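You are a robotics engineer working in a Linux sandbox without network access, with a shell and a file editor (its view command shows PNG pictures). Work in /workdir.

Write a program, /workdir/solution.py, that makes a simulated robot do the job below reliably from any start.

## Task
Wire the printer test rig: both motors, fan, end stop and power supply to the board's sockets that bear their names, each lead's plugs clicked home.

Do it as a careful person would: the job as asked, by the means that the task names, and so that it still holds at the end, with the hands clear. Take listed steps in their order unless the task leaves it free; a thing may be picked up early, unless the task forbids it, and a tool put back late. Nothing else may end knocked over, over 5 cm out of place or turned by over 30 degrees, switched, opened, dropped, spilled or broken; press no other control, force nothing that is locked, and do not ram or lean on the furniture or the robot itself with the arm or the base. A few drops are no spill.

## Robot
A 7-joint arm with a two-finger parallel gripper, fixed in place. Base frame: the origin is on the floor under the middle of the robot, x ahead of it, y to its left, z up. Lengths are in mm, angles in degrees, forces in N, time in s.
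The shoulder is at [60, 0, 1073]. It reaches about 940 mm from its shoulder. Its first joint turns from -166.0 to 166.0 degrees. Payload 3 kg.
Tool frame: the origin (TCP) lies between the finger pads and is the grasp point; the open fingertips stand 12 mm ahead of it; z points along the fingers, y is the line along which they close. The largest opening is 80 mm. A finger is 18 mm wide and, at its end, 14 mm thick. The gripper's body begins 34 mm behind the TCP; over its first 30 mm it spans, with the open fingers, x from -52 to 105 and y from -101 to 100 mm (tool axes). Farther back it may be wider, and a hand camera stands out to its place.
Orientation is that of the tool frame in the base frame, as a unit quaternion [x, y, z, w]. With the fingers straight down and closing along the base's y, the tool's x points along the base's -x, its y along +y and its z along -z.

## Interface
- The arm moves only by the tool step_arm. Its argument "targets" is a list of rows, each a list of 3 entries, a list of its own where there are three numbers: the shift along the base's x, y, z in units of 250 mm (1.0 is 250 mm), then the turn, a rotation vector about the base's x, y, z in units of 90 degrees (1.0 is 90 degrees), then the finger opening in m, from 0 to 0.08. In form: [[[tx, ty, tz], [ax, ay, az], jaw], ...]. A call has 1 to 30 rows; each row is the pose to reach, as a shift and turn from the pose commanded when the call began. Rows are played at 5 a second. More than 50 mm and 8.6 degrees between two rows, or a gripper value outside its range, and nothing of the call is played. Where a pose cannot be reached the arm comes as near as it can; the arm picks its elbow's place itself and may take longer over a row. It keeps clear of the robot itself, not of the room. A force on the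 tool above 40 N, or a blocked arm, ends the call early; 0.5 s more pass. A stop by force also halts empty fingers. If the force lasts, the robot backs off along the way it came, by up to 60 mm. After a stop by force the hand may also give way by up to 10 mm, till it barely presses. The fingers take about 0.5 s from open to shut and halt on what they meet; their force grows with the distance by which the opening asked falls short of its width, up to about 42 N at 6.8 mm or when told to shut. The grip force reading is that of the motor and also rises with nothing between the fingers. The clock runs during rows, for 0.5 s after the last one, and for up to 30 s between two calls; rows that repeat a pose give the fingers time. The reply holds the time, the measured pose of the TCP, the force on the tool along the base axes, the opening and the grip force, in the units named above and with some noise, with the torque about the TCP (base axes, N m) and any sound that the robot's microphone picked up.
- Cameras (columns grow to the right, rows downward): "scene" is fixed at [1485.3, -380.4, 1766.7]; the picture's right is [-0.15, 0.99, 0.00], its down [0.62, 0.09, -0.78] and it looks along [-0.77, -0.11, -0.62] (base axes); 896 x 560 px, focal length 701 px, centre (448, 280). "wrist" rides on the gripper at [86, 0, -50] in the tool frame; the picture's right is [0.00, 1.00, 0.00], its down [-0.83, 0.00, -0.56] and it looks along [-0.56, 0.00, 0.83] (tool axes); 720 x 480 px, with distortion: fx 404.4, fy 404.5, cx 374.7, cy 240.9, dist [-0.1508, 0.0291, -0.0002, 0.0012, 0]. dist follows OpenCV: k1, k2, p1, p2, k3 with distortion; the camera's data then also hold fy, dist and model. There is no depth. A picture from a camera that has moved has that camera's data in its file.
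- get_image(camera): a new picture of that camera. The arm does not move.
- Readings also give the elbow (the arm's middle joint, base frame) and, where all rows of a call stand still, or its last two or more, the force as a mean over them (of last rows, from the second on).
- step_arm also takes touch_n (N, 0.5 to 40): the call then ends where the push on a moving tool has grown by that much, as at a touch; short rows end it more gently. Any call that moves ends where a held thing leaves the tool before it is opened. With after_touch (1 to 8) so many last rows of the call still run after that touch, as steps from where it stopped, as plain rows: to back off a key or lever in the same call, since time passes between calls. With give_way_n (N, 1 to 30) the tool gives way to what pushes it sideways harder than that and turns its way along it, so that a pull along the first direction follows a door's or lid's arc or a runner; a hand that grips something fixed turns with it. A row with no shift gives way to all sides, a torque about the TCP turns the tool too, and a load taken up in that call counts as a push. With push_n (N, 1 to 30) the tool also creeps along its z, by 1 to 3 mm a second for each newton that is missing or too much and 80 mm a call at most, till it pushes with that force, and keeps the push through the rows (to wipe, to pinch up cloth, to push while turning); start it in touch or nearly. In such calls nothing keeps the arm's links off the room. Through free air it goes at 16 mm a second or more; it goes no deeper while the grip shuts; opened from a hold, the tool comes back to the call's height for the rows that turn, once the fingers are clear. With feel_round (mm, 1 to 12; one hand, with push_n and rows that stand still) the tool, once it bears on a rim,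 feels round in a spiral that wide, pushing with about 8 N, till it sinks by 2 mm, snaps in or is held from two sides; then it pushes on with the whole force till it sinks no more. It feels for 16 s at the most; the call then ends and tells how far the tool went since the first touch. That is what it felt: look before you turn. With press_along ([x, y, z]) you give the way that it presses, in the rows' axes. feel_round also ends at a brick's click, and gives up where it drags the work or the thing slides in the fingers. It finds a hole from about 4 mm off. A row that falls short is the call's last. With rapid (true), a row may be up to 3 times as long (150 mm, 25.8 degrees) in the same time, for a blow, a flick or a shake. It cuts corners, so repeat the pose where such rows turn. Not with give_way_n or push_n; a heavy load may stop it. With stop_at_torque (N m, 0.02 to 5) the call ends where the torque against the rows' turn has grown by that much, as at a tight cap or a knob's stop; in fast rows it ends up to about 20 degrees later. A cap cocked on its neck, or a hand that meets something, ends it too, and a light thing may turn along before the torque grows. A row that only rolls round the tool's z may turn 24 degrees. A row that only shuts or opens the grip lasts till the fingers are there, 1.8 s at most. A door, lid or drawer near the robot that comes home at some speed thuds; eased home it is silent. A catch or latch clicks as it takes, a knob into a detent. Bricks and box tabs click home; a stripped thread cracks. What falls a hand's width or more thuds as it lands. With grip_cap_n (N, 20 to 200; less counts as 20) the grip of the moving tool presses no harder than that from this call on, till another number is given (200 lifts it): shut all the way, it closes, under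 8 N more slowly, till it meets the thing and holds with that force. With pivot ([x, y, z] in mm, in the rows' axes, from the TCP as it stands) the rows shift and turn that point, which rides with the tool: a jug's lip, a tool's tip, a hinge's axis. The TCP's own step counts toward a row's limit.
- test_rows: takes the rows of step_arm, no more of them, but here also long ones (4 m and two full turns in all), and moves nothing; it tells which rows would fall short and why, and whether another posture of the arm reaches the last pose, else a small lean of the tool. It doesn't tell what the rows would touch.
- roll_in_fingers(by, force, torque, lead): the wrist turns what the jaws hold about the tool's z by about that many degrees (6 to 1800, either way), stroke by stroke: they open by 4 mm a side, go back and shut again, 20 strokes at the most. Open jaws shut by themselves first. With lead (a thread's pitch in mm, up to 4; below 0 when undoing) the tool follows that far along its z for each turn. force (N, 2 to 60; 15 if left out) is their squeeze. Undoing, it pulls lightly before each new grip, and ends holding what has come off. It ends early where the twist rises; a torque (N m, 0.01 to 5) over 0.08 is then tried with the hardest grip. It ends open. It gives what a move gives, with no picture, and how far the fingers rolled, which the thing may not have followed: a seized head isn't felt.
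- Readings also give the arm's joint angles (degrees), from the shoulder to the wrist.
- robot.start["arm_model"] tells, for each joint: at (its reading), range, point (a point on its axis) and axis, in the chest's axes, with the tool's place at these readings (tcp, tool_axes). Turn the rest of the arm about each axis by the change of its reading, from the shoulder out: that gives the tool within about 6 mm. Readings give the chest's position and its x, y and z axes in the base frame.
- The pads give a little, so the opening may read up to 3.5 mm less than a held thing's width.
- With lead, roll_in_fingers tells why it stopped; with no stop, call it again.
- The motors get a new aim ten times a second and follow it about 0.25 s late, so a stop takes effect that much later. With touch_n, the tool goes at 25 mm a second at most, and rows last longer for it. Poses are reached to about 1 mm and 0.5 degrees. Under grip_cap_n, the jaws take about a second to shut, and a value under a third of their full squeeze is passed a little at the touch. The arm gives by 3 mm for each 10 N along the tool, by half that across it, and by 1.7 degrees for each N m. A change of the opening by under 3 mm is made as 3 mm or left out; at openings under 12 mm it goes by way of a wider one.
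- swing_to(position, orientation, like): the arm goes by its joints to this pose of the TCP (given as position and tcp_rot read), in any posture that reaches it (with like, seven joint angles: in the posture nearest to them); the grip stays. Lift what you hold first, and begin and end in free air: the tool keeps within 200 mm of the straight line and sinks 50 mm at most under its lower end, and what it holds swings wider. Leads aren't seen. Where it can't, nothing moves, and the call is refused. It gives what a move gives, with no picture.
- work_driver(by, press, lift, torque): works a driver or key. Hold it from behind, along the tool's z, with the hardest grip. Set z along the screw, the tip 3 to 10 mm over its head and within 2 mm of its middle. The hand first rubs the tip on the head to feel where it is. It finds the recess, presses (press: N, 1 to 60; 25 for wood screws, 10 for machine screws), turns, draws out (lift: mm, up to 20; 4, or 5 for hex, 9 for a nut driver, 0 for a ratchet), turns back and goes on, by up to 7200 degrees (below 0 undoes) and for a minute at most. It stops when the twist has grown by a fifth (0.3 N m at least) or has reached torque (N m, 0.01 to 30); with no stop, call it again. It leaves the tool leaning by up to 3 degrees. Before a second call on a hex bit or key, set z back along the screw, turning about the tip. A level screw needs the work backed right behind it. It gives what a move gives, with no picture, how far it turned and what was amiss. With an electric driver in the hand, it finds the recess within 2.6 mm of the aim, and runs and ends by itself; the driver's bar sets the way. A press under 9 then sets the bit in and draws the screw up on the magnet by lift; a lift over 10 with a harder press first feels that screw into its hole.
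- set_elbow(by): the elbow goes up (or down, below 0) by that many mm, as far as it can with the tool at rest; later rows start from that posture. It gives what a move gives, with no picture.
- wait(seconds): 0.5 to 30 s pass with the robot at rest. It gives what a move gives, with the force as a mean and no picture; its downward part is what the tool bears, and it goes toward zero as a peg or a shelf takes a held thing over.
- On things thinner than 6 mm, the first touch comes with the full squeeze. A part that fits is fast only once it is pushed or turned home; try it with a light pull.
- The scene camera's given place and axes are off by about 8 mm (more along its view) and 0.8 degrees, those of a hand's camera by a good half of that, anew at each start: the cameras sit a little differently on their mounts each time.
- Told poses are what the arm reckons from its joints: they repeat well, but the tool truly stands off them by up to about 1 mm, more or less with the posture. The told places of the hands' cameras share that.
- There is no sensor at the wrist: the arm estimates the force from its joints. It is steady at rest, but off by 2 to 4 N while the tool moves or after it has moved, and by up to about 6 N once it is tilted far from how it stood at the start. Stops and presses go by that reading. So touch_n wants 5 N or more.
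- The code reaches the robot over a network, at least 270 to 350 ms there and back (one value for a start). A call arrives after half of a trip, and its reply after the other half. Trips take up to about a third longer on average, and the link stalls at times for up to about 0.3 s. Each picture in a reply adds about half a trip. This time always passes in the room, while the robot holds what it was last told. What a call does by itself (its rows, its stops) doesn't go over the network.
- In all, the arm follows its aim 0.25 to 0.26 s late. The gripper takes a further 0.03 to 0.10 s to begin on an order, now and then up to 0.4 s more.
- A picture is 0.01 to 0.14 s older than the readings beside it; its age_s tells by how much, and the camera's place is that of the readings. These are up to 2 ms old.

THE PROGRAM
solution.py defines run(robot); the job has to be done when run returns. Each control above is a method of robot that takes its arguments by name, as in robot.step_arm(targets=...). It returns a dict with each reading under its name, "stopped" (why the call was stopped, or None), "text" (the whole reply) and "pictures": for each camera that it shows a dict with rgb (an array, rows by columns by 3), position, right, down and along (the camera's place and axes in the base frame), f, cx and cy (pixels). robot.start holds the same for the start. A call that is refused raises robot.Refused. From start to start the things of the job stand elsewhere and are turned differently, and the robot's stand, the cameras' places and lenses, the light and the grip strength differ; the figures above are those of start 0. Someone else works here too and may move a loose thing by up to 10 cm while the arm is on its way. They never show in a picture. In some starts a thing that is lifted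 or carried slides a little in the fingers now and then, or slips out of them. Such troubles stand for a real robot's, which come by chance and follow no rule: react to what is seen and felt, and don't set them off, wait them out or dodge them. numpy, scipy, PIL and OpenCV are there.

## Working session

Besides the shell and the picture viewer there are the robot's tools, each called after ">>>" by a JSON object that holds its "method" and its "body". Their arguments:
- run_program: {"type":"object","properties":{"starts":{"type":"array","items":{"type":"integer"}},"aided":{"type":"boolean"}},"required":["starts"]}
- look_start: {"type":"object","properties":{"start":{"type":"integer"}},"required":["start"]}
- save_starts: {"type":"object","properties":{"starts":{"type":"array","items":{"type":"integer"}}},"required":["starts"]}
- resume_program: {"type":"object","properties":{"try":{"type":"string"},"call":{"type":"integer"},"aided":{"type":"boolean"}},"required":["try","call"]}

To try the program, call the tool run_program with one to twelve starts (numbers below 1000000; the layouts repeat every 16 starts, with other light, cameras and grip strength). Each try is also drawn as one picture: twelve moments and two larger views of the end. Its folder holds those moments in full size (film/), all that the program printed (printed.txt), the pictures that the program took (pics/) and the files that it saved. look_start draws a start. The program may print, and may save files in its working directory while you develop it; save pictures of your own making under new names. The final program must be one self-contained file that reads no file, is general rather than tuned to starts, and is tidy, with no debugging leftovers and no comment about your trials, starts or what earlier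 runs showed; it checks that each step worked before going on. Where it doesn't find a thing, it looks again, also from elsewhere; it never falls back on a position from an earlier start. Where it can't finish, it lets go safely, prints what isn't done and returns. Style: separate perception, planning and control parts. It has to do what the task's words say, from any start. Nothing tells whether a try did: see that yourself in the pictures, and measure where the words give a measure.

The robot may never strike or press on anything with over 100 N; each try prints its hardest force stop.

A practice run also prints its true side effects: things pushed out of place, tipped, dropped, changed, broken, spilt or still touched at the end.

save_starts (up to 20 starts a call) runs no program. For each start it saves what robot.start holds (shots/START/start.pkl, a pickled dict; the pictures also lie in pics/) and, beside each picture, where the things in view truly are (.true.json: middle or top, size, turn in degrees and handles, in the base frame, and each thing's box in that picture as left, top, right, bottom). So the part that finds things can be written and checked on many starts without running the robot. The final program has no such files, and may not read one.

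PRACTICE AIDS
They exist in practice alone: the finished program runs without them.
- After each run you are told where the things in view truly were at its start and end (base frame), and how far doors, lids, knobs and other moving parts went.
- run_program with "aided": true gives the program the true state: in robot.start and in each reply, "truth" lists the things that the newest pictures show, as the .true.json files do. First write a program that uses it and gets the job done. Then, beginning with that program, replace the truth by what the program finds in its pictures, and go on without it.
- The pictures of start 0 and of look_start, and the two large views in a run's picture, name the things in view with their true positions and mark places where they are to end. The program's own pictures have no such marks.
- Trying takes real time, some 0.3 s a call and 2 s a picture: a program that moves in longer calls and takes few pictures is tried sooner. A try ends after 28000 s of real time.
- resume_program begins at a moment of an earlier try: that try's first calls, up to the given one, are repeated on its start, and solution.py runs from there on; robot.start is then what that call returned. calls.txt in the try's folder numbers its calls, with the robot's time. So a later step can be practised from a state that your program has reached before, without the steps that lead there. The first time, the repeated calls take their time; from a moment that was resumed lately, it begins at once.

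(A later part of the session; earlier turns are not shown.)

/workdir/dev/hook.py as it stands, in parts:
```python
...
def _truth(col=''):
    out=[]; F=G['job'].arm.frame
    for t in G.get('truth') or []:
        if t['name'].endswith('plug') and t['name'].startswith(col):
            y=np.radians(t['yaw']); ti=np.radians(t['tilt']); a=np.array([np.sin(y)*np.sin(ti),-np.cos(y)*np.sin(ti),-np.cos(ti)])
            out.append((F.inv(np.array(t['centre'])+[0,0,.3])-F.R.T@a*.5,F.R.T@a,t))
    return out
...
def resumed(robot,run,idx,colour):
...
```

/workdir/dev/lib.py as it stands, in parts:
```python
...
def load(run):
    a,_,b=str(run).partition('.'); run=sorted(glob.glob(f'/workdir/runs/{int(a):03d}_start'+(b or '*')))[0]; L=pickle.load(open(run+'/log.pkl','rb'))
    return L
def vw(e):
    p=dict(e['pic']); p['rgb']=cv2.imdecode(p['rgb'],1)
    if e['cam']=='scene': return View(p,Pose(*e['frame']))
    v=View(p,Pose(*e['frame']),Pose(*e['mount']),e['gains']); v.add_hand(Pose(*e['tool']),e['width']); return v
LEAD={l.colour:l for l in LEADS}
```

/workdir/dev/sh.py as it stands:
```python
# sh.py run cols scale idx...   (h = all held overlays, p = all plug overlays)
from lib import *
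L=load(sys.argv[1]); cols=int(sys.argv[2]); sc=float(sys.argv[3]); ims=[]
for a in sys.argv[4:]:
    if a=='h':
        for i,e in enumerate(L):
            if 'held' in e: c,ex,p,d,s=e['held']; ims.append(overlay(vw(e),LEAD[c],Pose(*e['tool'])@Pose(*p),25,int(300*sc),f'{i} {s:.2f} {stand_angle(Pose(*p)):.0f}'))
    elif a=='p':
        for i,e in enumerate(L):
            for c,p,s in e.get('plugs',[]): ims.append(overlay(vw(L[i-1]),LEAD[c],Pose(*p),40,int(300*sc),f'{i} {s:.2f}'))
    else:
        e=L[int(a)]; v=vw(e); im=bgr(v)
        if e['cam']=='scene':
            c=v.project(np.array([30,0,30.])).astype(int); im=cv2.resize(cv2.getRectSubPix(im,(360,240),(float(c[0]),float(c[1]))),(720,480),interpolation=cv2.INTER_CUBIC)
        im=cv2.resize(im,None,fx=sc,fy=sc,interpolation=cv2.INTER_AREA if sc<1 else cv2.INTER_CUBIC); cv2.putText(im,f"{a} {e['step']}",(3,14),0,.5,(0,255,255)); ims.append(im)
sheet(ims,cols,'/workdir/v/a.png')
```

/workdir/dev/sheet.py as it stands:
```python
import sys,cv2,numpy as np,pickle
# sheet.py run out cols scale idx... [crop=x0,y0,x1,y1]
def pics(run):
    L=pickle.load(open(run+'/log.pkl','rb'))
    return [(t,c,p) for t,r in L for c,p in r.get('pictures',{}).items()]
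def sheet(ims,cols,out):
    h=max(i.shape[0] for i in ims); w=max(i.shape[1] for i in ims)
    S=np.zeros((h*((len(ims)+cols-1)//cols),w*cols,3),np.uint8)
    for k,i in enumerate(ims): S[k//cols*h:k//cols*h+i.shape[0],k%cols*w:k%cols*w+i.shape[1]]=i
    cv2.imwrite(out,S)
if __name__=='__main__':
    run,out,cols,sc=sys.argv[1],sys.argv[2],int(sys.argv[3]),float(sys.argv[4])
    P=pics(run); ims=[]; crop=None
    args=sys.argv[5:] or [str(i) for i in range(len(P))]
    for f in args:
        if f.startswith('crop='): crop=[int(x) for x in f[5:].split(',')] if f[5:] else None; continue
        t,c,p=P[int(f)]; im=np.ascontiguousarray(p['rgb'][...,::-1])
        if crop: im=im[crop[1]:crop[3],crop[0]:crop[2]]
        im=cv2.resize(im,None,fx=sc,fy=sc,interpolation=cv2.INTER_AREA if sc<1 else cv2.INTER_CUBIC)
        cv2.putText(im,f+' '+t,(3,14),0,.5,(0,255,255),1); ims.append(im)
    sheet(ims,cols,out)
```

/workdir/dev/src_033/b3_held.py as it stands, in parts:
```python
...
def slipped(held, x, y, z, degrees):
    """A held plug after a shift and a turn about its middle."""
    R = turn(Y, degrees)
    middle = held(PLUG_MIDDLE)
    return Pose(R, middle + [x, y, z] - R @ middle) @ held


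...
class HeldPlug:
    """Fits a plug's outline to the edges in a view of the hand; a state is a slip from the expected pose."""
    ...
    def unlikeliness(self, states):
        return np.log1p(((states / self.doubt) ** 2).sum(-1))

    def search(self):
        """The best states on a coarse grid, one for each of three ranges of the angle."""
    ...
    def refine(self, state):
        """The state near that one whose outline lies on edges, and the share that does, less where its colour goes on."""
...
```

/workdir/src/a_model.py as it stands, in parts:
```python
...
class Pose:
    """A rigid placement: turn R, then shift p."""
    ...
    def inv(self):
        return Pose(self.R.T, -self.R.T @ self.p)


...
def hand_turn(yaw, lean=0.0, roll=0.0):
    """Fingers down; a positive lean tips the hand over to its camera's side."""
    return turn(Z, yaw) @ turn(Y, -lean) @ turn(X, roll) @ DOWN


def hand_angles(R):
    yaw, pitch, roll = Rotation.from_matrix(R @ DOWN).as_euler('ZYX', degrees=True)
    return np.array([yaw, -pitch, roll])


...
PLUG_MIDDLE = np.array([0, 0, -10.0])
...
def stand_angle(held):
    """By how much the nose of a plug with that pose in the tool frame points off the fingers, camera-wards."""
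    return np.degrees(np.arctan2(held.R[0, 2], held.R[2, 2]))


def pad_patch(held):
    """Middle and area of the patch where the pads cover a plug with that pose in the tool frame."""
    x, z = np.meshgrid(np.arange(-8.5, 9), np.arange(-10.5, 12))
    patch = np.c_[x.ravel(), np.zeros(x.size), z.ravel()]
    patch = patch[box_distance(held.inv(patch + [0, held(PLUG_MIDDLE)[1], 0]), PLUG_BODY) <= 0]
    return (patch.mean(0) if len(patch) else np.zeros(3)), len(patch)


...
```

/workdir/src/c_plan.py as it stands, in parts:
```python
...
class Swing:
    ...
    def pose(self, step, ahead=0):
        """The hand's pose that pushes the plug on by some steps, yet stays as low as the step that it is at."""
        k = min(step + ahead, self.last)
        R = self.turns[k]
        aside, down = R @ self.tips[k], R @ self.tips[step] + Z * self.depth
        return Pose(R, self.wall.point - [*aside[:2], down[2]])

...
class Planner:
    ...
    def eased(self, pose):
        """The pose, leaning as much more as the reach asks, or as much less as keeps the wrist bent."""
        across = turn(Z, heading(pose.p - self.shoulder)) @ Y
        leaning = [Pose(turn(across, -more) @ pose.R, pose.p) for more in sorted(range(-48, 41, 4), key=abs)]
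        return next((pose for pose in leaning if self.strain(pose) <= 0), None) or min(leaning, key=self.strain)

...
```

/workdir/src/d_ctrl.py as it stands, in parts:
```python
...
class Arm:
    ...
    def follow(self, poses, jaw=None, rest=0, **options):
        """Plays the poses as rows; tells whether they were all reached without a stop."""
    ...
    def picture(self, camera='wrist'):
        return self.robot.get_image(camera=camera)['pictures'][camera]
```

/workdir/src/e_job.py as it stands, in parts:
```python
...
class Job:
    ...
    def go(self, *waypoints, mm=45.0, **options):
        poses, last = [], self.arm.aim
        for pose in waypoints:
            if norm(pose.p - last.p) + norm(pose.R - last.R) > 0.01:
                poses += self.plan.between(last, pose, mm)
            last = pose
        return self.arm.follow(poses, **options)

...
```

View /workdir/v/a.png

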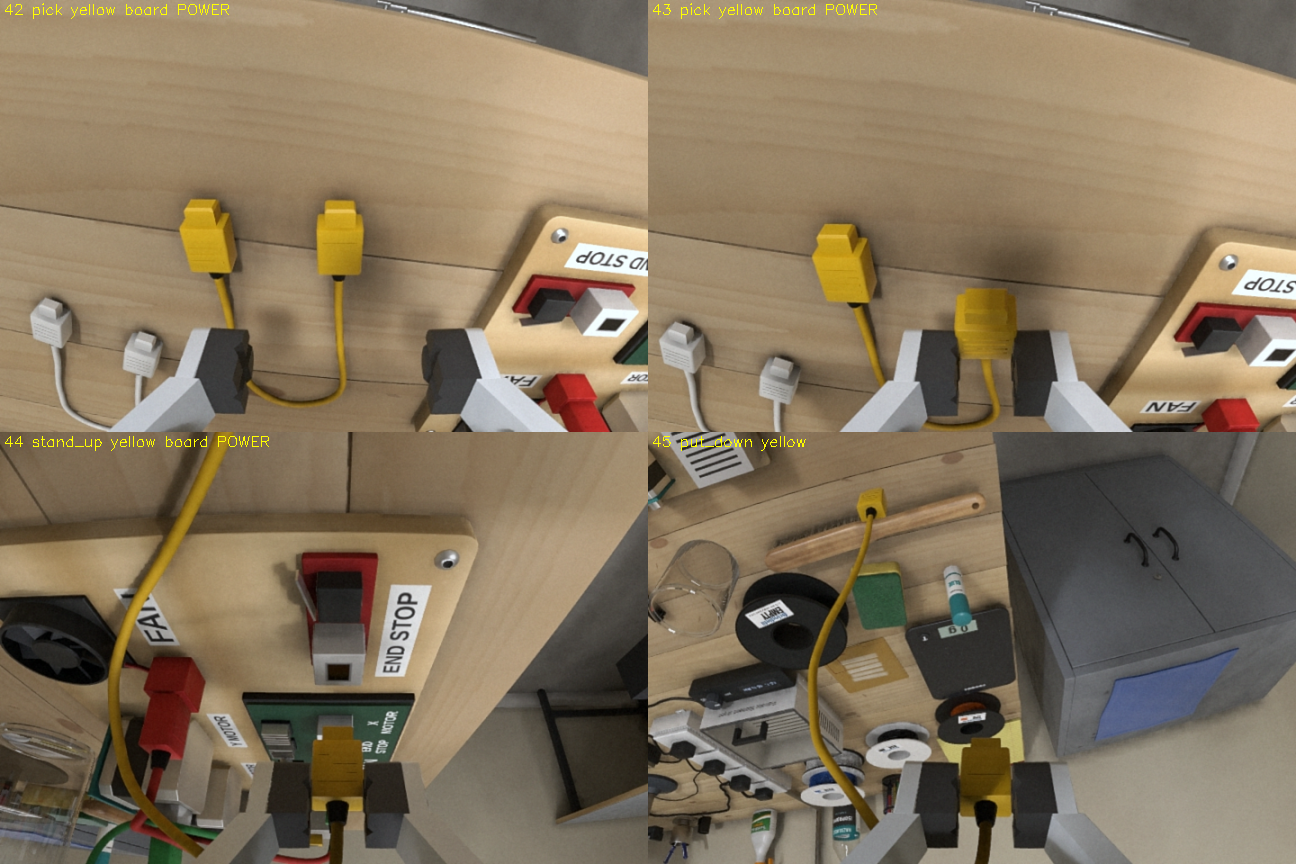

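```bash
cd /workdir; awk '$1>=190 && $1<=230' runs/036_start15/calls.log | cut -c1-210
```

```text
190 pick yellow board POWER 367.4 2  [ -19.9 -329.8  165.1] [ 0.1 -0.1  0.2] F [0.5 1.  0.1] 80.0 0.1 [-24.  16.  -9. 102.   3.  63. -34.] | 
192 pick yellow board POWER 369.4 2  [ -19.6 -404.9  166. ] [ 0.1 -0.1  0.2] F [-0.3  0.6 -0.2] 80.0 0.1 [-29.  24. -10.  90.   5.  67. -40.] | 
194 pick yellow board POWER 375.6 7  [  -7.  -240.    57.5] [ 9.  -0.2  0. ] F [-0.5  0.6  0.1] 49.6 0.1 [-19.  18.  -5. 115.   2.  47. -34.] | 
196 pick yellow board POWER 377.7 2  [  -7.6 -240.1   33.2] [ 8.8 -0.2  0.1] F [-0.6  0.7  0.3] 28.8 0.1 [-19.  20.  -5. 116.   2.  44. -35.] | 
197 pick yellow board POWER 379.4 4 8 [  -7.2 -239.8   12.9] [ 9.  -0.2  0.1] F [-0.8  1.   0. ] 28.8 0.0 [-20.  22.  -5. 116.   3.  42. -35.] | 
198 pick yellow board POWER 381.3 2  [  -7.2 -239.7   13. ] [ 9.  -0.2  0.1] F [-0.8  1.  -0.1] 15.2 31.4 [-20.  22.  -5. 116.   3.  42. -35.] | 
199 pick yellow board POWER 382.7 2  [  -7.4 -240.    42.7] [ 9.  -0.2  0.1] F [-0.7  0.4 -0.4] 15.2 31.3 [-19.  19.  -5. 116.   2.  45. -35.] | 
201 stand_up yellow board POWER 389.0 18  [  -0.4 -104.3   56.2] [90.4 42.1 -0.7] F [1.1 1.2 0.1] 14.8 30.5 [ -36.   22.   15.  112.   36.   68. -132.] | 
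202 stand_up yellow board POWER 390.7 4 8 [  -0.8 -104.3   35.9] [90.2 42.  -0.4] F [-0.7  1.7  1.6] 14.8 30.3 [ -36.   24.   15.  112.   36.   66. -133.] | 
203 stand_up yellow board POWER 392.4 4  [  -0.8 -107.2   35.8] [90.3 42.2 -0.1] F [ 0.3 10.   5.1] 14.8 30.3 [ -36.   25.   15.  112.   36.   67. -133.] | 
204 stand_up yellow board POWER 393.7 2  [  -0.7 -107.4   35.8] [90.4 42.5  0.2] F [-0.6 14.5  6.3] 14.8 30.3 [ -36.   25.   15.  111.   36.   67. -133.] | 
205 stand_up yellow board POWER 395.0 2  [  -0.7 -107.5   35.8] [90.5 42.7  0. ] F [ 0.2 18.2  6.9] 14.8 30.8 [ -36.   25.   15.  111.   36.   67. -133.] | 
206 stand_up yellow board POWER 396.3 2  [  -0.6 -110.3   36.7] [90.5 42.6 -0.1] F [ 0.1 18.7  7. ] 14.8 30.7 [ -37.   25.   15.  111.   35.   68. -133.] | 
207 stand_up yellow board POWER 397.6 2  [  -0.2 -119.8   40.3] [90.3 42.2 -0.1] F [-0.6  5.7  7.8] 14.8 30.9 [ -37.   25.   15.  110.   35.   68. -133.] | 
208 stand_up yellow board POWER 399.2 3  [  -1.1 -124.6   43.7] [90.4 35.9 -0.3] F [-0.6  3.7 -1.3] 14.8 29.8 [ -35.   23.   14.  112.   31.   64. -131.] | 
209 stand_up yellow board POWER 400.5 2  [  -0.7 -125.3   45.8] [90.4 29.1 -0.2] F [ 0.3  1.8 -1.8] 14.8 30.3 [ -32.   20.   13.  115.   27.   59. -127.] | 
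210 stand_up yellow board POWER 401.8 2  [  -1.2 -128.4   47. ] [90.2 23.9 -0.1] F [ 0.4  1.9 -1.7] 14.8 30.0 [ -31.   19.   12.  116.   23.   56. -124.] | 
211 stand_up yellow board POWER 403.1 2  [  -0.9 -130.9   47. ] [90.3 21.1 -0.1] F [ 1.2  2.3 -0.2] 14.8 30.4 [ -30.   18.   11.  117.   20.   54. -122.] | 
212 stand_up yellow board POWER 404.7 3  [  -1.5 -126.    67. ] [90.2 21.  -0.1] F [-0.1  0.2 -0.3] 14.8 30.1 [ -29.   16.   12.  117.   20.   56. -121.] | 
214 stand_up yellow board POWER 408.4 3  [  -0.3 -105.3   55. ] [90.8 41.8 -0.7] F [ 0.2 -0.  -0.6] 14.8 30.4 [ -36.   23.   14.  112.   36.   68. -132.] | 
215 stand_up yellow board POWER 410.2 4 8 [  -0.8 -106.4   44.7] [90.4 42.1 -0.2] F [1.1 0.3 0.1] 14.8 30.7 [ -36.   24.   14.  112.   36.   68. -133.] | stopped in row 4: the force on the tool changed by as mu
216 None 411.5 2  [  -1.  -105.    59.3] [90.4 42.  -0.1] F [ 0.8  0.8 -2. ] 14.8 31.1 [ -36.   22.   14.  112.   36.   69. -132.] | 
217 put_down yellow  418.4 30  [100.5 296.9 384.6] [-5.7 15.1 11.4] F [-0.2  1.7 -0.4] 14.8 30.4 [12. 20. 15. 69. -3. 72. 30.] | 
218 put_down yellow  420.7 7  [107.  326.1 384. ] [-10.6  16.3  11.8] F [ 0.7  1.1 -0.7] 14.8 30.7 [16. 24. 14. 65. -7. 72. 38.] | 
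220 put_down yellow  427.5 26  [  7.5 261.7  48.4] [-8.9 22.9 -0.3] F [0.7 0.1 0.3] 14.8 29.7 [ 22.  17.   3. 124. -35.  24.  64.] | 
221 put_down yellow  428.6 1  [  7.6 261.4  48.1] [-8.9 22.8 -0.3] F [0.7 0.2 0.3] 14.8 30.0 [ 22.  17.   3. 124. -35.  24.  64.] | 
222 put_down yellow  430.7 7 8 [  7.5 261.4  30.4] [-8.9 22.8 -0.3] F [0.  1.4 1.1] 14.8 29.7 [ 22.  19.   2. 124. -37.  22.  66.] | stopped in row 6: the force on the tool changed by as much as was asked; the 
223 put_down yellow  431.9 1  [  7.5 261.4  30.4] [-8.9 22.8 -0.3] F [0.2 1.5 0.7] 14.8 30.1 [ 22.  19.   2. 124. -37.  22.  66.] | 
224 put_down yellow  433.6 2  [  7.5 261.4  30.4] [-8.9 22.8 -0.3] F [0.3 1.3 0.4] 30.8 0.1 [ 22.  19.   2. 124. -37.  22.  66.] | 
225 put_down yellow  435.1 3  [ -2.7 263.   52.8] [-8.9 22.8 -0.3] F [ 0.8  2.  -1.1] 30.8 0.0 [ 22.  15.   3. 126. -35.  24.  64.] | 
226 put_down yellow  436.6 3  [ -2.5 262.6 143.7] [-8.9 22.8 -0.3] F [-0.6  1.1 -0.7] 30.8 0.1 [ 20.   6.   6. 124. -25.  34.  55.] | 
227 pick yellow board POWER 439.7 8  [-50.2 334.8 165.7] [-0.1 -0.   0.2] F [-0.3  1.5 -0.4] 79.6 0.3 [ 21.  11.  13. 109.  -3.  60.  35.] | heard: thud
229 pick yellow board POWER 441.6 2  [-50.1 260.1 165.7] [-0.1 -0.   0.3] F [ 0.5  1.1 -0.5] 79.6 0.2 [ 16.   4.  10. 118.  -0.  58.  27.] | heard: thud, thud, thud
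```

```bash
cd /workdir; cat dev/x10.py; cat dev/mk.sh; cat > dev/x11.py <<'EOF'
def _run(robot):
    job=resumed(robot,'036_start15',44,'yellow'); job.lane=320
    a=job.arm
    def snap():
        a.picture('scene'); a.picture(); print(len(LOG), [t[0] for t in _truth('yellow')], a.pose.p)
    snap()
    a.follow([Pose(a.aim.R,a.pose.p)]); a.follow([],jaw=30.8,rest=1); snap()
    job.go(a.aim + a.aim.R[:, 2] * -25, mm=12); snap()
    job.go(job.plan.eased(a.aim + Z * 90), mm=30); snap()
DOTS=0
EOF
dev/mk.sh dev/x11.py; ls runs | tail -8; grep -n "^ *22[0-3]" runs/036_start15/calls.txt | cut -c1-200
```

```text
def _run(robot):
    job=resumed(robot,'034_start9',47,'red'); job.places[job.lead]=np.array([68,70,20.]); job.lane=320
    job.lay_out(job.pinch_cord()); job.wire(job.lead)
DOTS=0
#!/bin/bash
cd /workdir; if [ "$1" = final ]; then cat src/*.py > solution.py; else cat src/*.py dev/hook.py $1 > solution.py; fi; python3 -c "exec(open('solution.py').read())" && wc -l solution.py
1947 solution.py
034_start9
035_start9
036_start0
036_start11
036_start12
036_start13
036_start15
036_start9
220:220 427.5 s step_arm
221:221 428.6 s step_arm
222:222 430.7 s step_arm
223:223 431.9 s step_arm
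```

>>> {"method": "resume_program", "body": {"try": "036_start15", "call": 222, "aided": true}}

```text
start 15: the program ran to its end; ended at 443 s after 14 calls; force stops 0; side effects: rig yellow lead is still touched; picture: runs/037_start15/film.png
truly, at the start (base frame, mm): green motor lead middle [731.0, 334.0, 883.0]; green plug middle [654.0, 337.0, 885.0], turned -75.0 degrees; green plug middle [667.0, 291.0, 885.0], turned -75.0 degrees; red fan lead middle [649.0, 212.0, 883.0]; red plug middle [600.0, 271.0, 885.0], turned -122.0 degrees; red plug middle [575.0, 231.0, 885.0], turned -122.0 degrees; yellow power lead middle [677.0, -259.0, 883.0]; yellow plug middle [601.0, -246.0, 885.0], turned -82.0 degrees; yellow plug middle [608.0, -293.0, 885.0], turned -82.0 degrees; white switch lead middle [752.0, -376.0, 883.0]; white plug middle [689.0, -333.0, 885.0], turned -106.0 degrees; white plug middle [675.0, -379.0, 885.0], turned -106.0 degrees; blue motor lead middle [686.0, -502.0, 883.0]; blue plug middle [626.0, -455.0, 885.0], turned -110.0 degrees; blue plug middle [609.0, -500.0, 885.0], turned -110.0 degrees; frame corner screw middle [820.0, -128.0, 902.0], turned to 0.0 degrees (shut 0.0, open 1440.0)
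truly, at the end (base frame, mm): green motor lead middle [675.0, -28.0, 955.0]; green plug middle [695.0, -43.0, 950.0], turned -90.0 degrees; green plug middle [613.0, 29.0, 915.0], turned -91.0 degrees; red fan lead middle [665.0, -44.0, 948.0]; red plug middle [676.0, -109.0, 914.0], turned -90.0 degrees; red plug middle [612.0, -5.0, 915.0], turned -91.0 degrees; yellow power lead middle [652.0, 241.0, 994.0]; yellow plug middle [600.0, 245.0, 983.0], turned -23.0 degrees; yellow plug middle [689.0, 275.0, 895.0], turned -25.0 degrees; white switch lead middle [752.0, -376.0, 883.0]; white plug middle [689.0, -333.0, 885.0], turned -106.0 degrees; white plug middle [675.0, -379.0, 885.0], turned -106.0 degrees; blue motor lead middle [686.0, -502.0, 883.0]; blue plug middle [626.0, -455.0, 885.0], turned -110.0 degrees; blue plug middle [609.0, -500.0, 885.0], turned -110.0 degrees; wire brush middle [840.0, 240.0, 900.0], turned -87.0 degrees
truly, parts that move: frame corner screw turns from 0 (shut) to 1440 (open) degrees: 0 at the start, 0 to 0 on the way, 0 at the end
2 [array([ 27. , 257.1,  17. ]), array([120.4, 300.1,   8.5])] [  7.6 261.2  30.4]
4 [array([ 29.3, 264.1,  10.7]), array([111.1, 303.4,   5.5])] [  7.6 261.2  30.4]
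6 [array([  2.1, 262.3,  16.9]), array([110.2, 304.4,   6.5])] [ -2.  262.9  53.8]
8 [array([-13.1, 249.4, 103.9]), array([ 76. , 280.3,  15.9])] [ -2.4 262.5 143.4]
cpu 0
```

```bash
cd /workdir/dev; python3 sh.py 37.15 2 0.8 0 1 2 3 4 5 6 7
```

```text
(no output)
```

View /workdir/v/a.png

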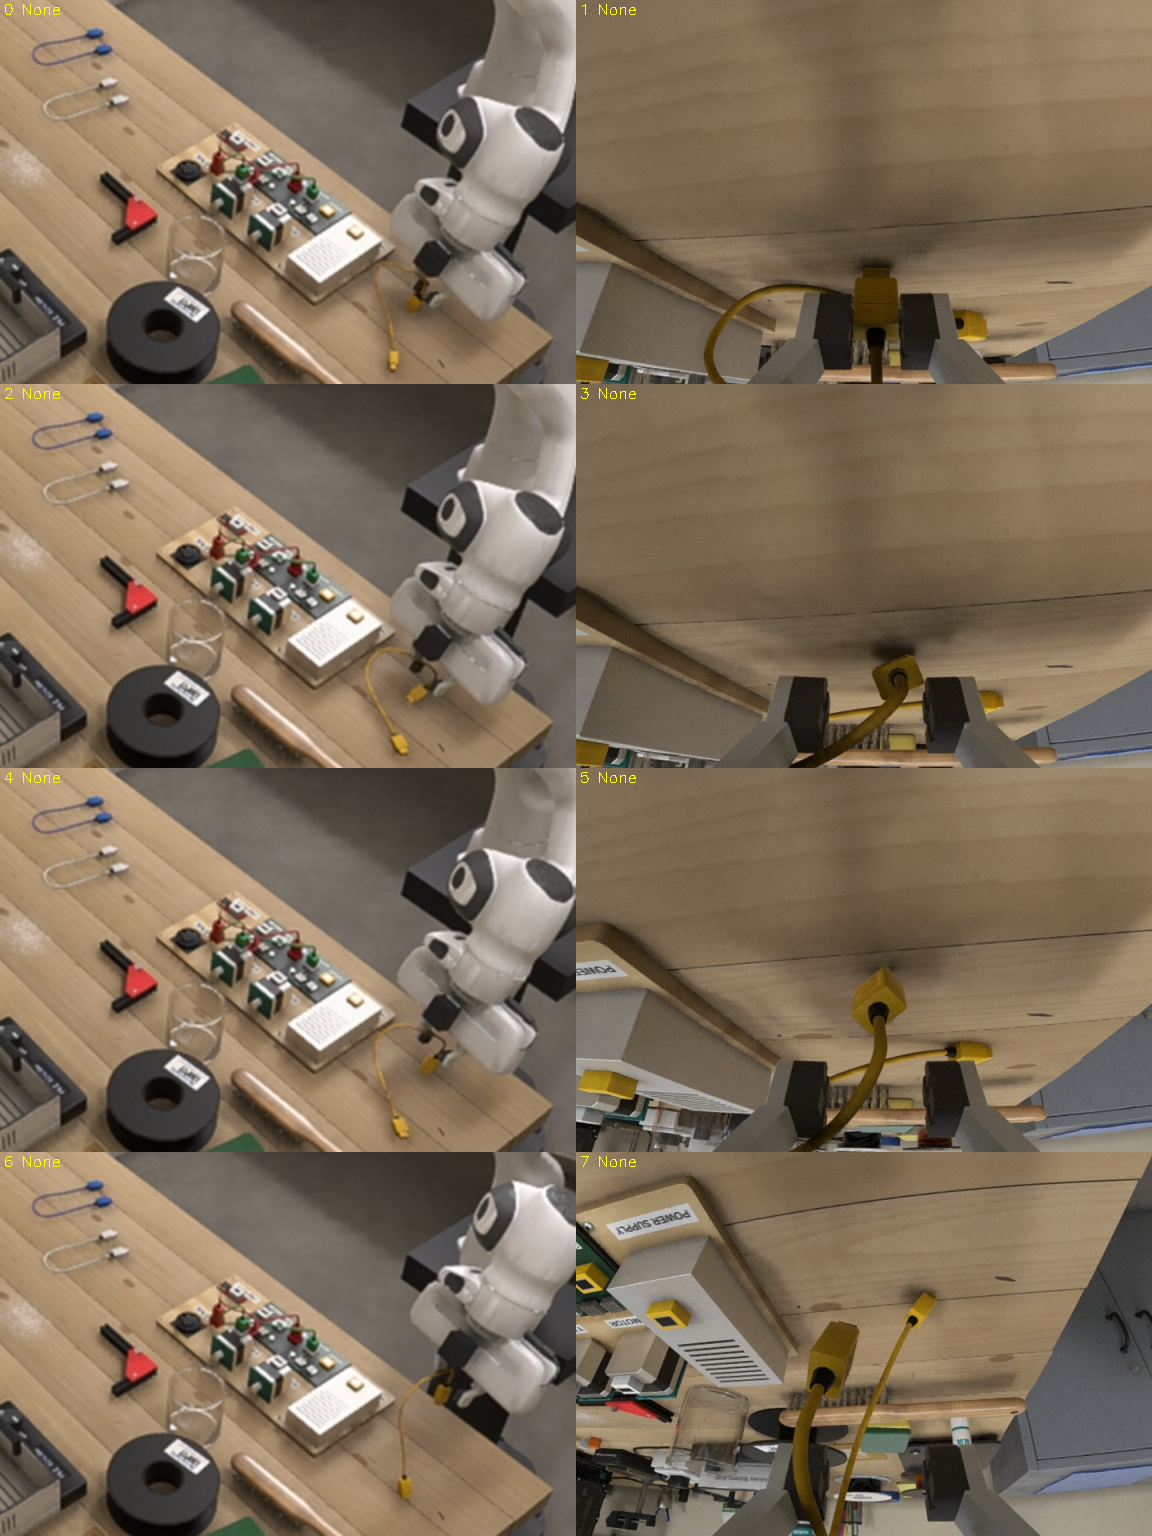

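```bash
cd /workdir; cat > dev/x11.py <<'EOF'
def _run(robot):
    job=resumed(robot,'036_start15',44,'yellow'); job.lane=320
    a=job.arm
    def snap():
        a.picture('scene'); a.picture(); print(len(LOG), [t[0] for t in _truth('yellow')], a.pose.p)
    a.follow([Pose(a.aim.R,a.pose.p)]); a.follow([],jaw=30.8,rest=1)
    job.go(a.aim + a.aim.R[:, 2] * -12, mm=12); a.follow([],jaw=70,rest=2); snap()
    job.go(job.plan.eased(a.aim + Z * 90), mm=30); snap()
DOTS=0
EOF
dev/mk.sh dev/x11.py
```

```text
1946 solution.py
```

>>> {"method": "resume_program", "body": {"try": "036_start15", "call": 222, "aided": true}}

```text
start 15: the program ran to its end; ended at 442 s after 11 calls; force stops 0; side effects: rig yellow lead is still touched; picture: runs/038_start15/film.png
truly, at the start (base frame, mm): green motor lead middle [731.0, 334.0, 883.0]; green plug middle [654.0, 337.0, 885.0], turned -75.0 degrees; green plug middle [667.0, 291.0, 885.0], turned -75.0 degrees; red fan lead middle [649.0, 212.0, 883.0]; red plug middle [600.0, 271.0, 885.0], turned -122.0 degrees; red plug middle [575.0, 231.0, 885.0], turned -122.0 degrees; yellow power lead middle [677.0, -259.0, 883.0]; yellow plug middle [601.0, -246.0, 885.0], turned -82.0 degrees; yellow plug middle [608.0, -293.0, 885.0], turned -82.0 degrees; white switch lead middle [752.0, -376.0, 883.0]; white plug middle [689.0, -333.0, 885.0], turned -106.0 degrees; white plug middle [675.0, -379.0, 885.0], turned -106.0 degrees; blue motor lead middle [686.0, -502.0, 883.0]; blue plug middle [626.0, -455.0, 885.0], turned -110.0 degrees; blue plug middle [609.0, -500.0, 885.0], turned -110.0 degrees; frame corner screw middle [820.0, -128.0, 902.0], turned to 0.0 degrees (shut 0.0, open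 1440.0)
truly, at the end (base frame, mm): green motor lead middle [675.0, -28.0, 955.0]; green plug middle [695.0, -43.0, 950.0], turned -90.0 degrees; green plug middle [613.0, 29.0, 915.0], turned -91.0 degrees; red fan lead middle [665.0, -44.0, 948.0]; red plug middle [676.0, -109.0, 914.0], turned -90.0 degrees; red plug middle [612.0, -5.0, 915.0], turned -91.0 degrees; yellow power lead middle [653.0, 221.0, 985.0]; yellow plug middle [601.0, 221.0, 970.0], turned -21.0 degrees; yellow plug middle [692.0, 267.0, 894.0], turned -22.0 degrees; white switch lead middle [752.0, -376.0, 883.0]; white plug middle [689.0, -333.0, 885.0], turned -106.0 degrees; white plug middle [675.0, -379.0, 885.0], turned -106.0 degrees; blue motor lead middle [686.0, -502.0, 883.0]; blue plug middle [626.0, -455.0, 885.0], turned -110.0 degrees; blue plug middle [609.0, -500.0, 885.0], turned -110.0 degrees; wire brush middle [840.0, 240.0, 900.0], turned -87.0 degrees
truly, parts that move: frame corner screw turns from 0 (shut) to 1440 (open) degrees: 0 at the start, 0 to 0 on the way, 0 at the end
2 [array([  6.2, 248.4,  13.7]), array([110.2, 303.4,   5.5])] [  2.8 261.8  41.8]
4 [array([-12.1, 226.4,  90.9]), array([ 79. , 272.4,  14.9])] [  2.4 261.8 130.9]
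cpu 0
```

```bash
cd /workdir/dev; python3 sh.py 38.15 2 0.8 0 1 2 3
```

```text
(no output)
```

View /workdir/v/a.png

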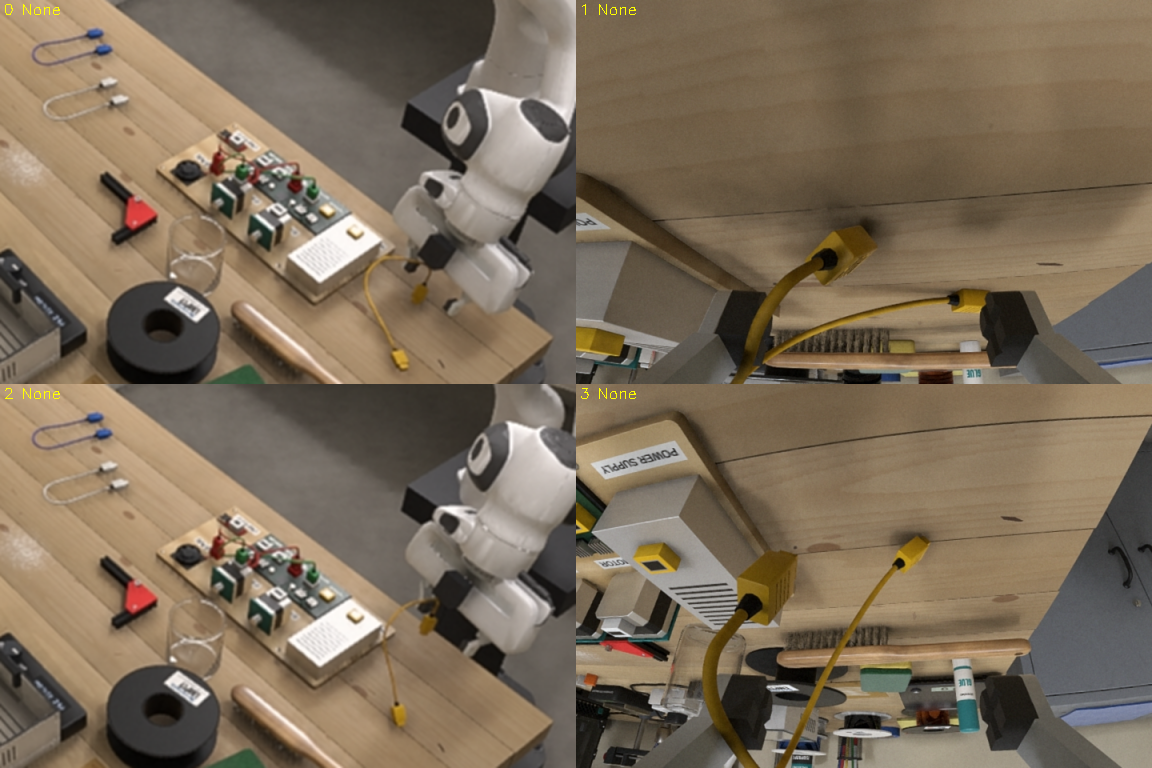

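```bash
cd /workdir; cat > dev/x11.py <<'EOF'
def _run(robot):
    job=resumed(robot,'036_start15',44,'yellow'); job.lane=320
    a=job.arm
    def snap(t):
        a.picture(); print(t,len(LOG), [t[0] for t in _truth('yellow')], a.pose.p,hand_angles(a.pose.R))
    a.follow([Pose(a.aim.R,a.pose.p)]); a.follow([],jaw=30.8,rest=1)
    job.go(a.aim + a.aim.R[:, 2] * -25, mm=12)
    p=a.aim.p+Z*25
    job.go(Pose(hand_turn(-9,0),p), mm=30,jaw=80); snap('level')
    job.go(Pose(hand_turn(-9,0,30),p)); snap('roll+')
    job.go(Pose(hand_turn(-9,0,-30),p)); snap('roll-')
    job.go(Pose(hand_turn(-9,0,0),p+Z*60)); snap('up')
DOTS=0
EOF
dev/mk.sh dev/x11.py
```

```text
1950 solution.py
```

>>> {"method": "resume_program", "body": {"try": "036_start15", "call": 222, "aided": true}}

```text
start 15: the program ran to its end; ended at 448 s after 13 calls; force stops 0; side effects: none; picture: runs/039_start15/film.png
truly, at the start (base frame, mm): green motor lead middle [731.0, 334.0, 883.0]; green plug middle [654.0, 337.0, 885.0], turned -75.0 degrees; green plug middle [667.0, 291.0, 885.0], turned -75.0 degrees; red fan lead middle [649.0, 212.0, 883.0]; red plug middle [600.0, 271.0, 885.0], turned -122.0 degrees; red plug middle [575.0, 231.0, 885.0], turned -122.0 degrees; yellow power lead middle [677.0, -259.0, 883.0]; yellow plug middle [601.0, -246.0, 885.0], turned -82.0 degrees; yellow plug middle [608.0, -293.0, 885.0], turned -82.0 degrees; white switch lead middle [752.0, -376.0, 883.0]; white plug middle [689.0, -333.0, 885.0], turned -106.0 degrees; white plug middle [675.0, -379.0, 885.0], turned -106.0 degrees; blue motor lead middle [686.0, -502.0, 883.0]; blue plug middle [626.0, -455.0, 885.0], turned -110.0 degrees; blue plug middle [609.0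, -500.0, 885.0], turned -110.0 degrees; frame corner screw middle [820.0, -128.0, 902.0], turned to 0.0 degrees (shut 0.0, open 1440.0)
truly, at the end (base frame, mm): green motor lead middle [675.0, -28.0, 955.0]; green plug middle [695.0, -43.0, 950.0], turned -90.0 degrees; green plug middle [613.0, 29.0, 915.0], turned -91.0 degrees; red fan lead middle [665.0, -44.0, 948.0]; red plug middle [676.0, -109.0, 914.0], turned -90.0 degrees; red plug middle [612.0, -5.0, 915.0], turned -91.0 degrees; yellow power lead middle [652.0, 212.0, 886.0]; yellow plug middle [597.0, 243.0, 886.0], turned -41.0 degrees; yellow plug middle [720.0, 297.0, 885.0], turned -26.0 degrees; white switch lead middle [752.0, -376.0, 883.0]; white plug middle [689.0, -333.0, 885.0], turned -106.0 degrees; white plug middle [675.0, -379.0, 885.0], turned -106.0 degrees; blue motor lead middle [686.0, -502.0, 883.0]; blue plug middle [626.0, -455.0, 885.0], turned -110.0 degrees; blue plug middle [609.0, -500.0, 885.0], turned -110.0 degrees; wire brush middle [840.0, 240.0, 900.0], turned -87.0 degrees
truly, parts that move: frame corner screw turns from 0 (shut) to 1440 (open) degrees: 0 at the start, 0 to 0 on the way, 0 at the end
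level 1 [array([-15.8, 248.6,   6.5]), array([107.1, 302.4,   5.5])] [ -2.9 262.9  77.9] [-9.  -0.1  0.3]
roll+ 2 [array([-15.8, 248.6,   6.5]), array([107.1, 302.4,   5.5])] [ -2.  262.6  78.1] [-9.3  0.1 30.5]
roll- 3 [array([-15.8, 248.6,   6.5]), array([107.1, 302.4,   5.5])] [ -1.9 262.3  77.5] [ -9.3   0.6 -29.7]
up 4 [array([-15.8, 248.6,   6.5]), array([107.1, 302.4,   5.5])] [ -1.9 262.7 137.7] [-9.4  0.3  0.1]
cpu 0
```

```bash
cd /workdir/dev; cat lib.py | head -40; cat > t33.py <<'EOF'
from lib import *
import glob,os
rows=[]
for d in sorted(glob.glob('/workdir/runs/03[0-6]_start*')):
    try: L=pickle.load(open(d+'/log.pkl','rb'))
    except Exception: continue
    H=[(i,e) for i,e in enumerate(L) if 'held' in e]
    for (i,e),(j,f) in zip(H,H[1:]):
        if (e['step'] or '').startswith('pick') and (f['step'] or '').startswith('stand'):
            a,b=Pose(*e['held'][2]),Pose(*f['held'][2])
            rows.append((pad_patch(a)[1],os.path.basename(d),i,e['held'][0],a(PLUG_MIDDLE)[::2].round(1),round(stand_angle(a)),round(e['held'][4],2),b(PLUG_MIDDLE)[::2].round(1),round(stand_angle(b)),pad_patch(b)[1],round(f['held'][4],2)))
rows.sort(key=lambda r:r[0])
print(len(rows),np.percentile([r[0] for r in rows],[5,10,25,50,75]),np.percentile([r[9] for r in rows],[5,10,25,50,75]))
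for r in rows[:22]: print(*r)
print()
rows.sort(key=lambda r:r[9])
for r in rows[:12]: print(*r)
EOF
python3 t33.py
```

```text
import sys,os,glob,json,pickle,time
sys.path.insert(0,'/workdir/dev')
DBG={}
for _f in sorted(glob.glob('/workdir/src/*.py')): exec(compile(open(_f).read(),_f,'exec'))
from sheet import sheet,pics
np.set_printoptions(precision=2,suppress=True,linewidth=200)
def bgr(v): return np.ascontiguousarray(np.clip(v.rgb,0,255).astype(np.uint8)[...,::-1])
def overlay(v,lead,pose,half=30,size=200,txt=''):
    m=PlugModel(lead); c=v.project(pose(PLUG_MIDDLE)); h=half*v.scale(pose(PLUG_MIDDLE)); k=size/(2*h)
    M=np.array([[k,0,size/2-k*c[0]],[0,k,size/2-k*c[1]]]); im=cv2.warpAffine(bgr(v),M,(size,size),flags=cv2.INTER_CUBIC)
    for b in (PLUG_BODY,nose_box(lead)):
        q=v.project(pose(corners(b)))@M[:,:2].T+M[:,2]
        for i in range(8):
            for j in (1,2,4):
                if not i&j: cv2.line(im,tuple(np.int32(q[i]*16)),tuple(np.int32(q[i|j]*16)),(255,255,0),1,cv2.LINE_AA,4)
    cv2.putText(im,txt,(2,12),0,.4,(0,255,255)); return im
def load(run):
    a,_,b=str(run).partition('.'); run=sorted(glob.glob(f'/workdir/runs/{int(a):03d}_start'+(b or '*')))[0]; L=pickle.load(open(run+'/log.pkl','rb'))
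    return L
def vw(e):
    p=dict(e['pic']); p['rgb']=cv2.imdecode(p['rgb'],1)
    if e['cam']=='scene': return View(p,Pose(*e['frame']))
    v=View(p,Pose(*e['frame']),Pose(*e['mount']),e['gains']); v.add_hand(Pose(*e['tool']),e['width']); return v
LEAD={l.colour:l for l in LEADS}
179 [112.  132.8 147.  160.  172.5] [ 68.7  90.  106.  122.  141. ]
51 036_start15 43 yellow [ 4.5 13.5] 106 0.67 [ 2.4 11.7] 113 94 0.62
72 030_start5 45 yellow [ 7.  11.9] 91 0.71 [-3.2 15.3] 6 71 0.83
84 036_start13 94 white [ 3.6 12. ] 85 0.43 [-5.  15.4] 5 61 0.64
85 033_start4 30 red [ 3.7 12.1] 82 0.74 [-7.3 16.4] 2 42 0.78
102 034_start2 67 blue [ 1.7 11.7] 82 0.53 [-7.3 14.2] 25 42 0.39
104 033_start6 70 blue [ 4.1 11.7] 61 0.56 [ 0.1 10.9] 7 124 0.59
104 034_start1 10 green [4.9 9.8] 104 0.59 [-4.3 13.6] 24 69 0.67
112 033_start6 61 blue [ 3.3 10.6] 89 0.74 [-5.9 12.7] 4 74 0.71
112 033_start6 86 white [ 3.3 10.1] 90 0.3 [-5.3 11.8] 5 90 0.6
112 033_start8 68 blue [ 2.9 10.7] 81 0.73 [-5.  13.8] 18 66 0.55
119 030_start14 32 red [5.4 9.5] 75 0.85 [-0.9 15.1] 21 73 0.83
119 030_start5 75 blue [4.3 9.6] 83 0.82 [-4.6 14.1] 22 64 0.77
119 036_start11 33 red [5.3 9.2] 81 0.8 [-2.3 15.4] 20 65 0.87
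124 033_start1 48 red [ 2.  10.1] 89 0.3 [-1.7 14.1] 63 56 0.83
127 036_start11 51 yellow [7.1 7.2] 33 0.7 [4.6 9.3] 18 133 0.73
131 034_start2 84 white [ 3.9 11.5] 80 0.67 [-3.9 13.5] 31 99 0.53
132 033_start8 94 white [ 1.8 10. ] 83 0.66 [ 0. 11.] 57 122 0.41
132 034_start2 51 yellow [6.1 8.5] 47 0.57 [ 2.  12.1] 20 109 0.74
133 030_start7 70 blue [6.9 7. ] 84 0.36 [ 0.1 10.7] 28 126 0.69
134 036_start0 52 yellow [ 3.2 10. ] 53 0.61 [-0.1 12.6] 27 99 0.8
135 036_start12 73 blue [2.9 9.4] 82 0.72 [-3.8 10.4] 7 119 0.72
135 036_start15 33 red [4.1 8.1] 91 0.68 [-4.2 10.4] 5 117 0.8

85 033_start4 30 red [ 3.7 12.1] 82 0.74 [-7.3 16.4] 2 42 0.78
102 034_start2 67 blue [ 1.7 11.7] 82 0.53 [-7.3 14.2] 25 42 0.39
124 033_start1 48 red [ 2.  10.1] 89 0.3 [-1.7 14.1] 63 56 0.83
166 030_start7 25 red [4.3 6.1] 93 0.7 [-5.1 14. ] 29 57 0.79
84 036_start13 94 white [ 3.6 12. ] 85 0.43 [-5.  15.4] 5 61 0.64
156 034_start2 9 green [4.7 6.3] 93 0.57 [-7.3 11.5] 22 63 0.49
119 030_start5 75 blue [4.3 9.6] 83 0.82 [-4.6 14.1] 22 64 0.77
119 036_start11 33 red [5.3 9.2] 81 0.8 [-2.3 15.4] 20 65 0.87
112 033_start8 68 blue [ 2.9 10.7] 81 0.73 [-5.  13.8] 18 66 0.55
104 034_start1 10 green [4.9 9.8] 104 0.59 [-4.3 13.6] 24 69 0.67
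72 030_start5 45 yellow [ 7.  11.9] 91 0.71 [-3.2 15.3] 6 71 0.83
119 030_start14 32 red [5.4 9.5] 75 0.85 [-0.9 15.1] 21 73 0.83
```

```bash
cd /workdir/dev; cat t23.py | head -40; cat > t34.py <<'EOF'
from lib import *
import b3test if False else os
EOF
cat > t34.py <<'EOF'
from lib import *
L=load('36.15'); e=L[44]; c,ex,p,d,s=e['held']; v=vw(e)
can_be_held=lambda h: pad_patch(h)[1]>=0
import lib; lib.can_be_held=can_be_held
pl=HeldPlug(v,LEAD[c],Pose(*ex),e['width'],d)
for st in [np.zeros(4)]+pl.search():
    st,sc=pl.refine(st); h=slipped(Pose(*ex),*st); print(h(PLUG_MIDDLE),round(stand_angle(h)),pad_patch(h)[1],round(sc,2),round(pl.unlikeliness(st),2))
EOF
python3 t34.py
```

```text
from heldset import *
import multiprocessing as mp
cv2.setNumThreads(1)
def cands(s):
    v=vw(s['e']); ex=Pose(*s['ex']); out=[]
    for k,(g,d) in enumerate([(ex,s['doubt'])]+[(slipped(ex,0,0,0,a-stand_angle(ex)),4.0) for a in (10,50,90)]):
        h=HeldPlug(v,LEAD[s['c']],g,s['e']['width'],d)
        for st in [np.zeros(4)]+h.search():
            st,sc=h.refine(st); P=slipped(g,*st)
            if not can_be_held(P): continue
            o=h.outline(P); px=h.shown(o.points,o); free=(o.worth>.5)&(o.normals[:,1]<.5)
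            outs=v.read(h.alike,px+o.normals*7)[free]; ins=v.read(h.alike,px-o.normals*5)[free]
            out.append(dict(k=k,st=st,sc=sc,P=(P.R,P.p),un=h.unlikeliness(st),out=outs.mean() if len(outs) else 1,ins=ins.mean() if len(ins) else 0,n=o.worth.sum(),d=d))
    return out
if __name__=='__main__':
    S=[s for s in samples(17)]
    print(len(S),flush=True)
    with mp.Pool(2) as p: C=p.map(cands,S,4)
    for s,c in zip(S,C): s['cands']=c; s['w']=s['e']['width']; s['step']=s['e']['step']
    pickle.dump(S,open('/workdir/dev/held2.pkl','wb'))
[-13.41  -0.93  20.2 ] 31 0 0.61 3.35
[-10.58  -0.92  19.97] 8 7 0.8 2.53
[-10.57  -0.92  19.96] 8 8 0.8 2.53
[-11.72  -0.92  20.83] 16 0 0.64 2.87
```

```bash
cd /workdir/dev; cat > t35.py <<'EOF'
from lib import *
import multiprocessing as mp
cv2.setNumThreads(1)
def truth_mid(e,col):
    F=Pose(*e['frame']); tool=Pose(*e['tool']); out=[]
    for t in e['truth'] or []:
        if t['name'].endswith('plug') and t['name'].startswith(col): out.append(tool.inv(F.inv(np.array(t['centre'])+[0,0,.3])))
    return min(out,key=norm,default=None)
def one(d):
    out=[]
    L=pickle.load(open(d+'/log.pkl','rb'))
    for i,e in enumerate(L):
        if 'held' not in e or not (e['step'] or '').startswith('stand'): continue
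        c,ex,p,dd,s=e['held']; ex=Pose(*ex); pl=HeldPlug(vw(e),LEAD[c],ex,e['width'],dd); C=[]
        for st in [np.zeros(4)]+pl.search():
            st,sc=pl.refine(st); h=slipped(ex,*st); C.append((sc-.04*pl.unlikeliness(st),pad_patch(h)[1],h(PLUG_MIDDLE)[::2].round(1),round(stand_angle(h))))
        best=max(C,key=lambda c:c[0]); ok=max([c for c in C if c[1]>35]+[(0.3,)],key=lambda c:c[0]); t=truth_mid(e,c)
        if best[1]<=35 and best[0]>ok[0]: out.append((os.path.basename(d),i,c,best,ok,None if t is None else t[::2].round(1)))
    return out
if __name__=='__main__':
    with mp.Pool(2) as p:
        for o in p.imap(one,[d for d in sorted(glob.glob('/workdir/runs/03[0-6]_start*')) if os.path.exists(d+'/log.pkl')]):
            for r in o: print(*r,flush=True)
EOF
time python3 t35.py 2>&1 | sed 's/np.float64//g;s/array//g'
```

```text
multiprocessing.pool.RemoteTraceback: 
"""
Traceback (most recent call last):
  File "/workdir/dev/t35.py", line 14, in one
    c,ex,p,dd,s=e['held']; ex=Pose(*ex); pl=HeldPlug(vw(e),LEAD[c],ex,e['width'],dd); C=[]
                                            ~~~~~~~~^^^^^^^^^^^^^^^^^^^^^^^^^^^^^^^^
  File "/workdir/src/b3_held.py", line 24, in __init__
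    self.doubt = np.([doubt[0], 2, doubt[0], doubt[1]])
                           ~~~~~^^^
TypeError: 'float' object is not subscriptable
"""

The above exception was the direct cause of the following exception:

Traceback (most recent call last):
  File "/workdir/dev/t35.py", line 22, in <module>
    for o in p.imap(one,[d for d in sorted(glob.glob('/workdir/runs/03[0-6]_start*')) if os.path.exists(d+'/log.pkl')]):
             ~~~~~~^^^^^^^^^^^^^^^^^^^^^^^^^^^^^^^^^^^^^^^^^^^^^^^^^^^^^^^^^^^^^^^^^^^^^^^^^^^^^^^^^^^^^^^^^^^^^^^^^^^^
TypeError: 'float' object is not subscriptable
real	0m0.635s
user	0m0.710s
sys	0m0.141s
```

```bash
cd /workdir/dev; sed -i "s/e\['width'\],dd); C/e['width'],(1.5,6)); C/" t35.py; time python3 t35.py 2>&1 | sed 's/np.float64//g;s/array//g'
```

```text
033_start1 50 red ((0.6314612413737967), 24, ([-9.7, 16.4]), 7) (0.3,) [-10.   16.6]
033_start8 77 white ((0.310723579948728), 27, ([-8.6, 15. ]), 25) (0.3,) [-10.3  16.4]
034_start2 68 blue ((0.6310778022865238), 28, ([-8.1, 16.8]), 12) ((0.3460745392779085), 42, ([-7.3, 14.2]), 25) [-9.5 16.8]
036_start15 44 yellow ((0.6989144514387959), 8, ([-10.6,  20. ]), 8) (0.3,) [-11.1  20.7]
real	1m13.275s
user	2m12.100s
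sys	0m2.940s
```

```bash
cd /workdir; grep -B16 -A6 "in the way" runs/036_start13/printed.txt | cut -c1-200; echo; grep -B14 -A6 "can not go in" runs/036_start12/printed.txt | cut -c1-200
```

```text
   #53 held [-3.2 12.3] 24 sc 0.72 w 15 exp [-2.2 11.7] 19 true [-1.8 11.2] [18, 20]
   mouth [0.3 0.5 0. ]
   probes [6.7, 6.9, 6.5, 7.4] -> [-1. -0.] hand [ 0.2 23.8  0. ]
   push 6.4/9 6.1/12 6.1/14 5.4/10 4.9/12 3.4/12 3.3/16 0.5/10 True grip 29.3
[279|538] pick blue board X MOTOR
   #56 plug [  52.2 -390.1    5.8] dir 151 dip -2 roll 3 sc 0.91 err [ 0.8  0.5 -0.3] 2
   #56 plug [  28.9 -432.     6. ] dir 150 dip -2 roll 0 sc 0.90 err [0.6 0.6 0.8] 2
   grasp [-29.4  -0.    0. ] [  54.8 -391.6   13. ] open 29 w 16.0 cost 9.9 others 1065
   grasp [-29.6  -0.    0. ] [  31.5 -433.5   13. ] open 28 w 16.0 cost 1.8 others 365
   took w 15.1 f 29.1 off [-0.7 -0.1  1. ]
   #58 held [1.5 8.1] 92 sc 0.62 w 15 exp [2.4 8.1] 91 true [2.3 8.3] [92, 88]
   crossing [  44.2 -379.5    2.5]
[293|560] stand_up blue board X MOTOR
   wall ([-1.0, -118.0, 24.0], 42, 4.8, 21)
   #59 hanging [-3.2 -4.3  0. ]
     [298] [  -0.9 -106.2   44.8] F [-0.5  1.3  2.1] w 15.1 28.9 stopped in row 4: the force on the tool changed by as much as was aske 
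X motor lead: something is in the way of the plug
[299|578] put_down blue 
   #60 hanging [ 2.6 20.4  0. ]
[309|602] pick blue board X MOTOR
   #63 plug [144.2 312.3   8.2] dir 28 dip 2 roll 31 sc 0.79 err [-4.5 -0.5  3.1] 178
   #63 plug [ 28.  275.    8.8] dir 177 dip -7 roll 85 sc 0.77 err [1.3 0.2 0.7] 26
   grasp [178.3  -0.   -8. ] [141.6 309.5  17.6] open 40 w 16.0 cost 11.5 others 109

   probes [5.9, 7.0, 6.8] -> [0. 0.] hand [ 0.1 19.8  0.2]
   push 6.7/9 6.8/13 6.8/13 4.1/11 3.6/11 2.6/14 0.1/8 True grip 25.6
[144|267] pick red FAN
   #31 plug [ 88.7 114.5  47.5] dir 100 dip 4 roll 13 sc 0.92 err [ 1.8 -0.3  0.1] 3
   grasp [-79.9  -0.    0. ] [ 89.3 111.6  54. ] open 32 w 16.0 cost 2.7 others 192
   took w 15.1 f 28.2 off [-0.5  0.4  0.2]
   #33 held [2.6 6.1] 85 sc 0.77 w 15 exp [2.5 6.8] 84 true [2.8 6.5] [84, 96]
[157|290] stand_up red FAN
   wall ([63.0, -94.0, 24.0], 42, 4.9, 17)
   swing 2/4/6 2/7/12 3/9/16 6/8/15 11/6/11 15/4/8 17/4/7
   #34 held [-4.   8.7] 31 sc 0.80@31 0.80@31 w 15 exp [-2.1  7.1] 19 true [-5.9  9.1] [31, 19]
[170|314] insert red FAN
   #35 held [-3.8  9. ] 36 sc 0.70 w 15 exp [-4.   8.7] 31 true [-3.6  8.7] [36, 26]
   mouth [ 0.2 -0.7  0. ]
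fan lead: the plug can not go in as it is held
[174|326] put_down red 
[184|357] pick red FAN
   #38 plug [ 82.9 121.2  49.5] dir -9 dip -2 roll 78 sc 0.89 err [ 1.5 -0.1 -0.9] 2
   grasp [170.9 -10.   -8. ] [ 78.2 120.7  58.2] open 24 w 11.0 cost 6.7 others 232
   took w 10.1 f 27.6 off [-0.1 -0.1 -0. ]
   #40 held [2.6 8.8] 81 sc 0.60 w 10 exp [3.1 9.8] 82 true [0.4 8.2] [81, 79]
```

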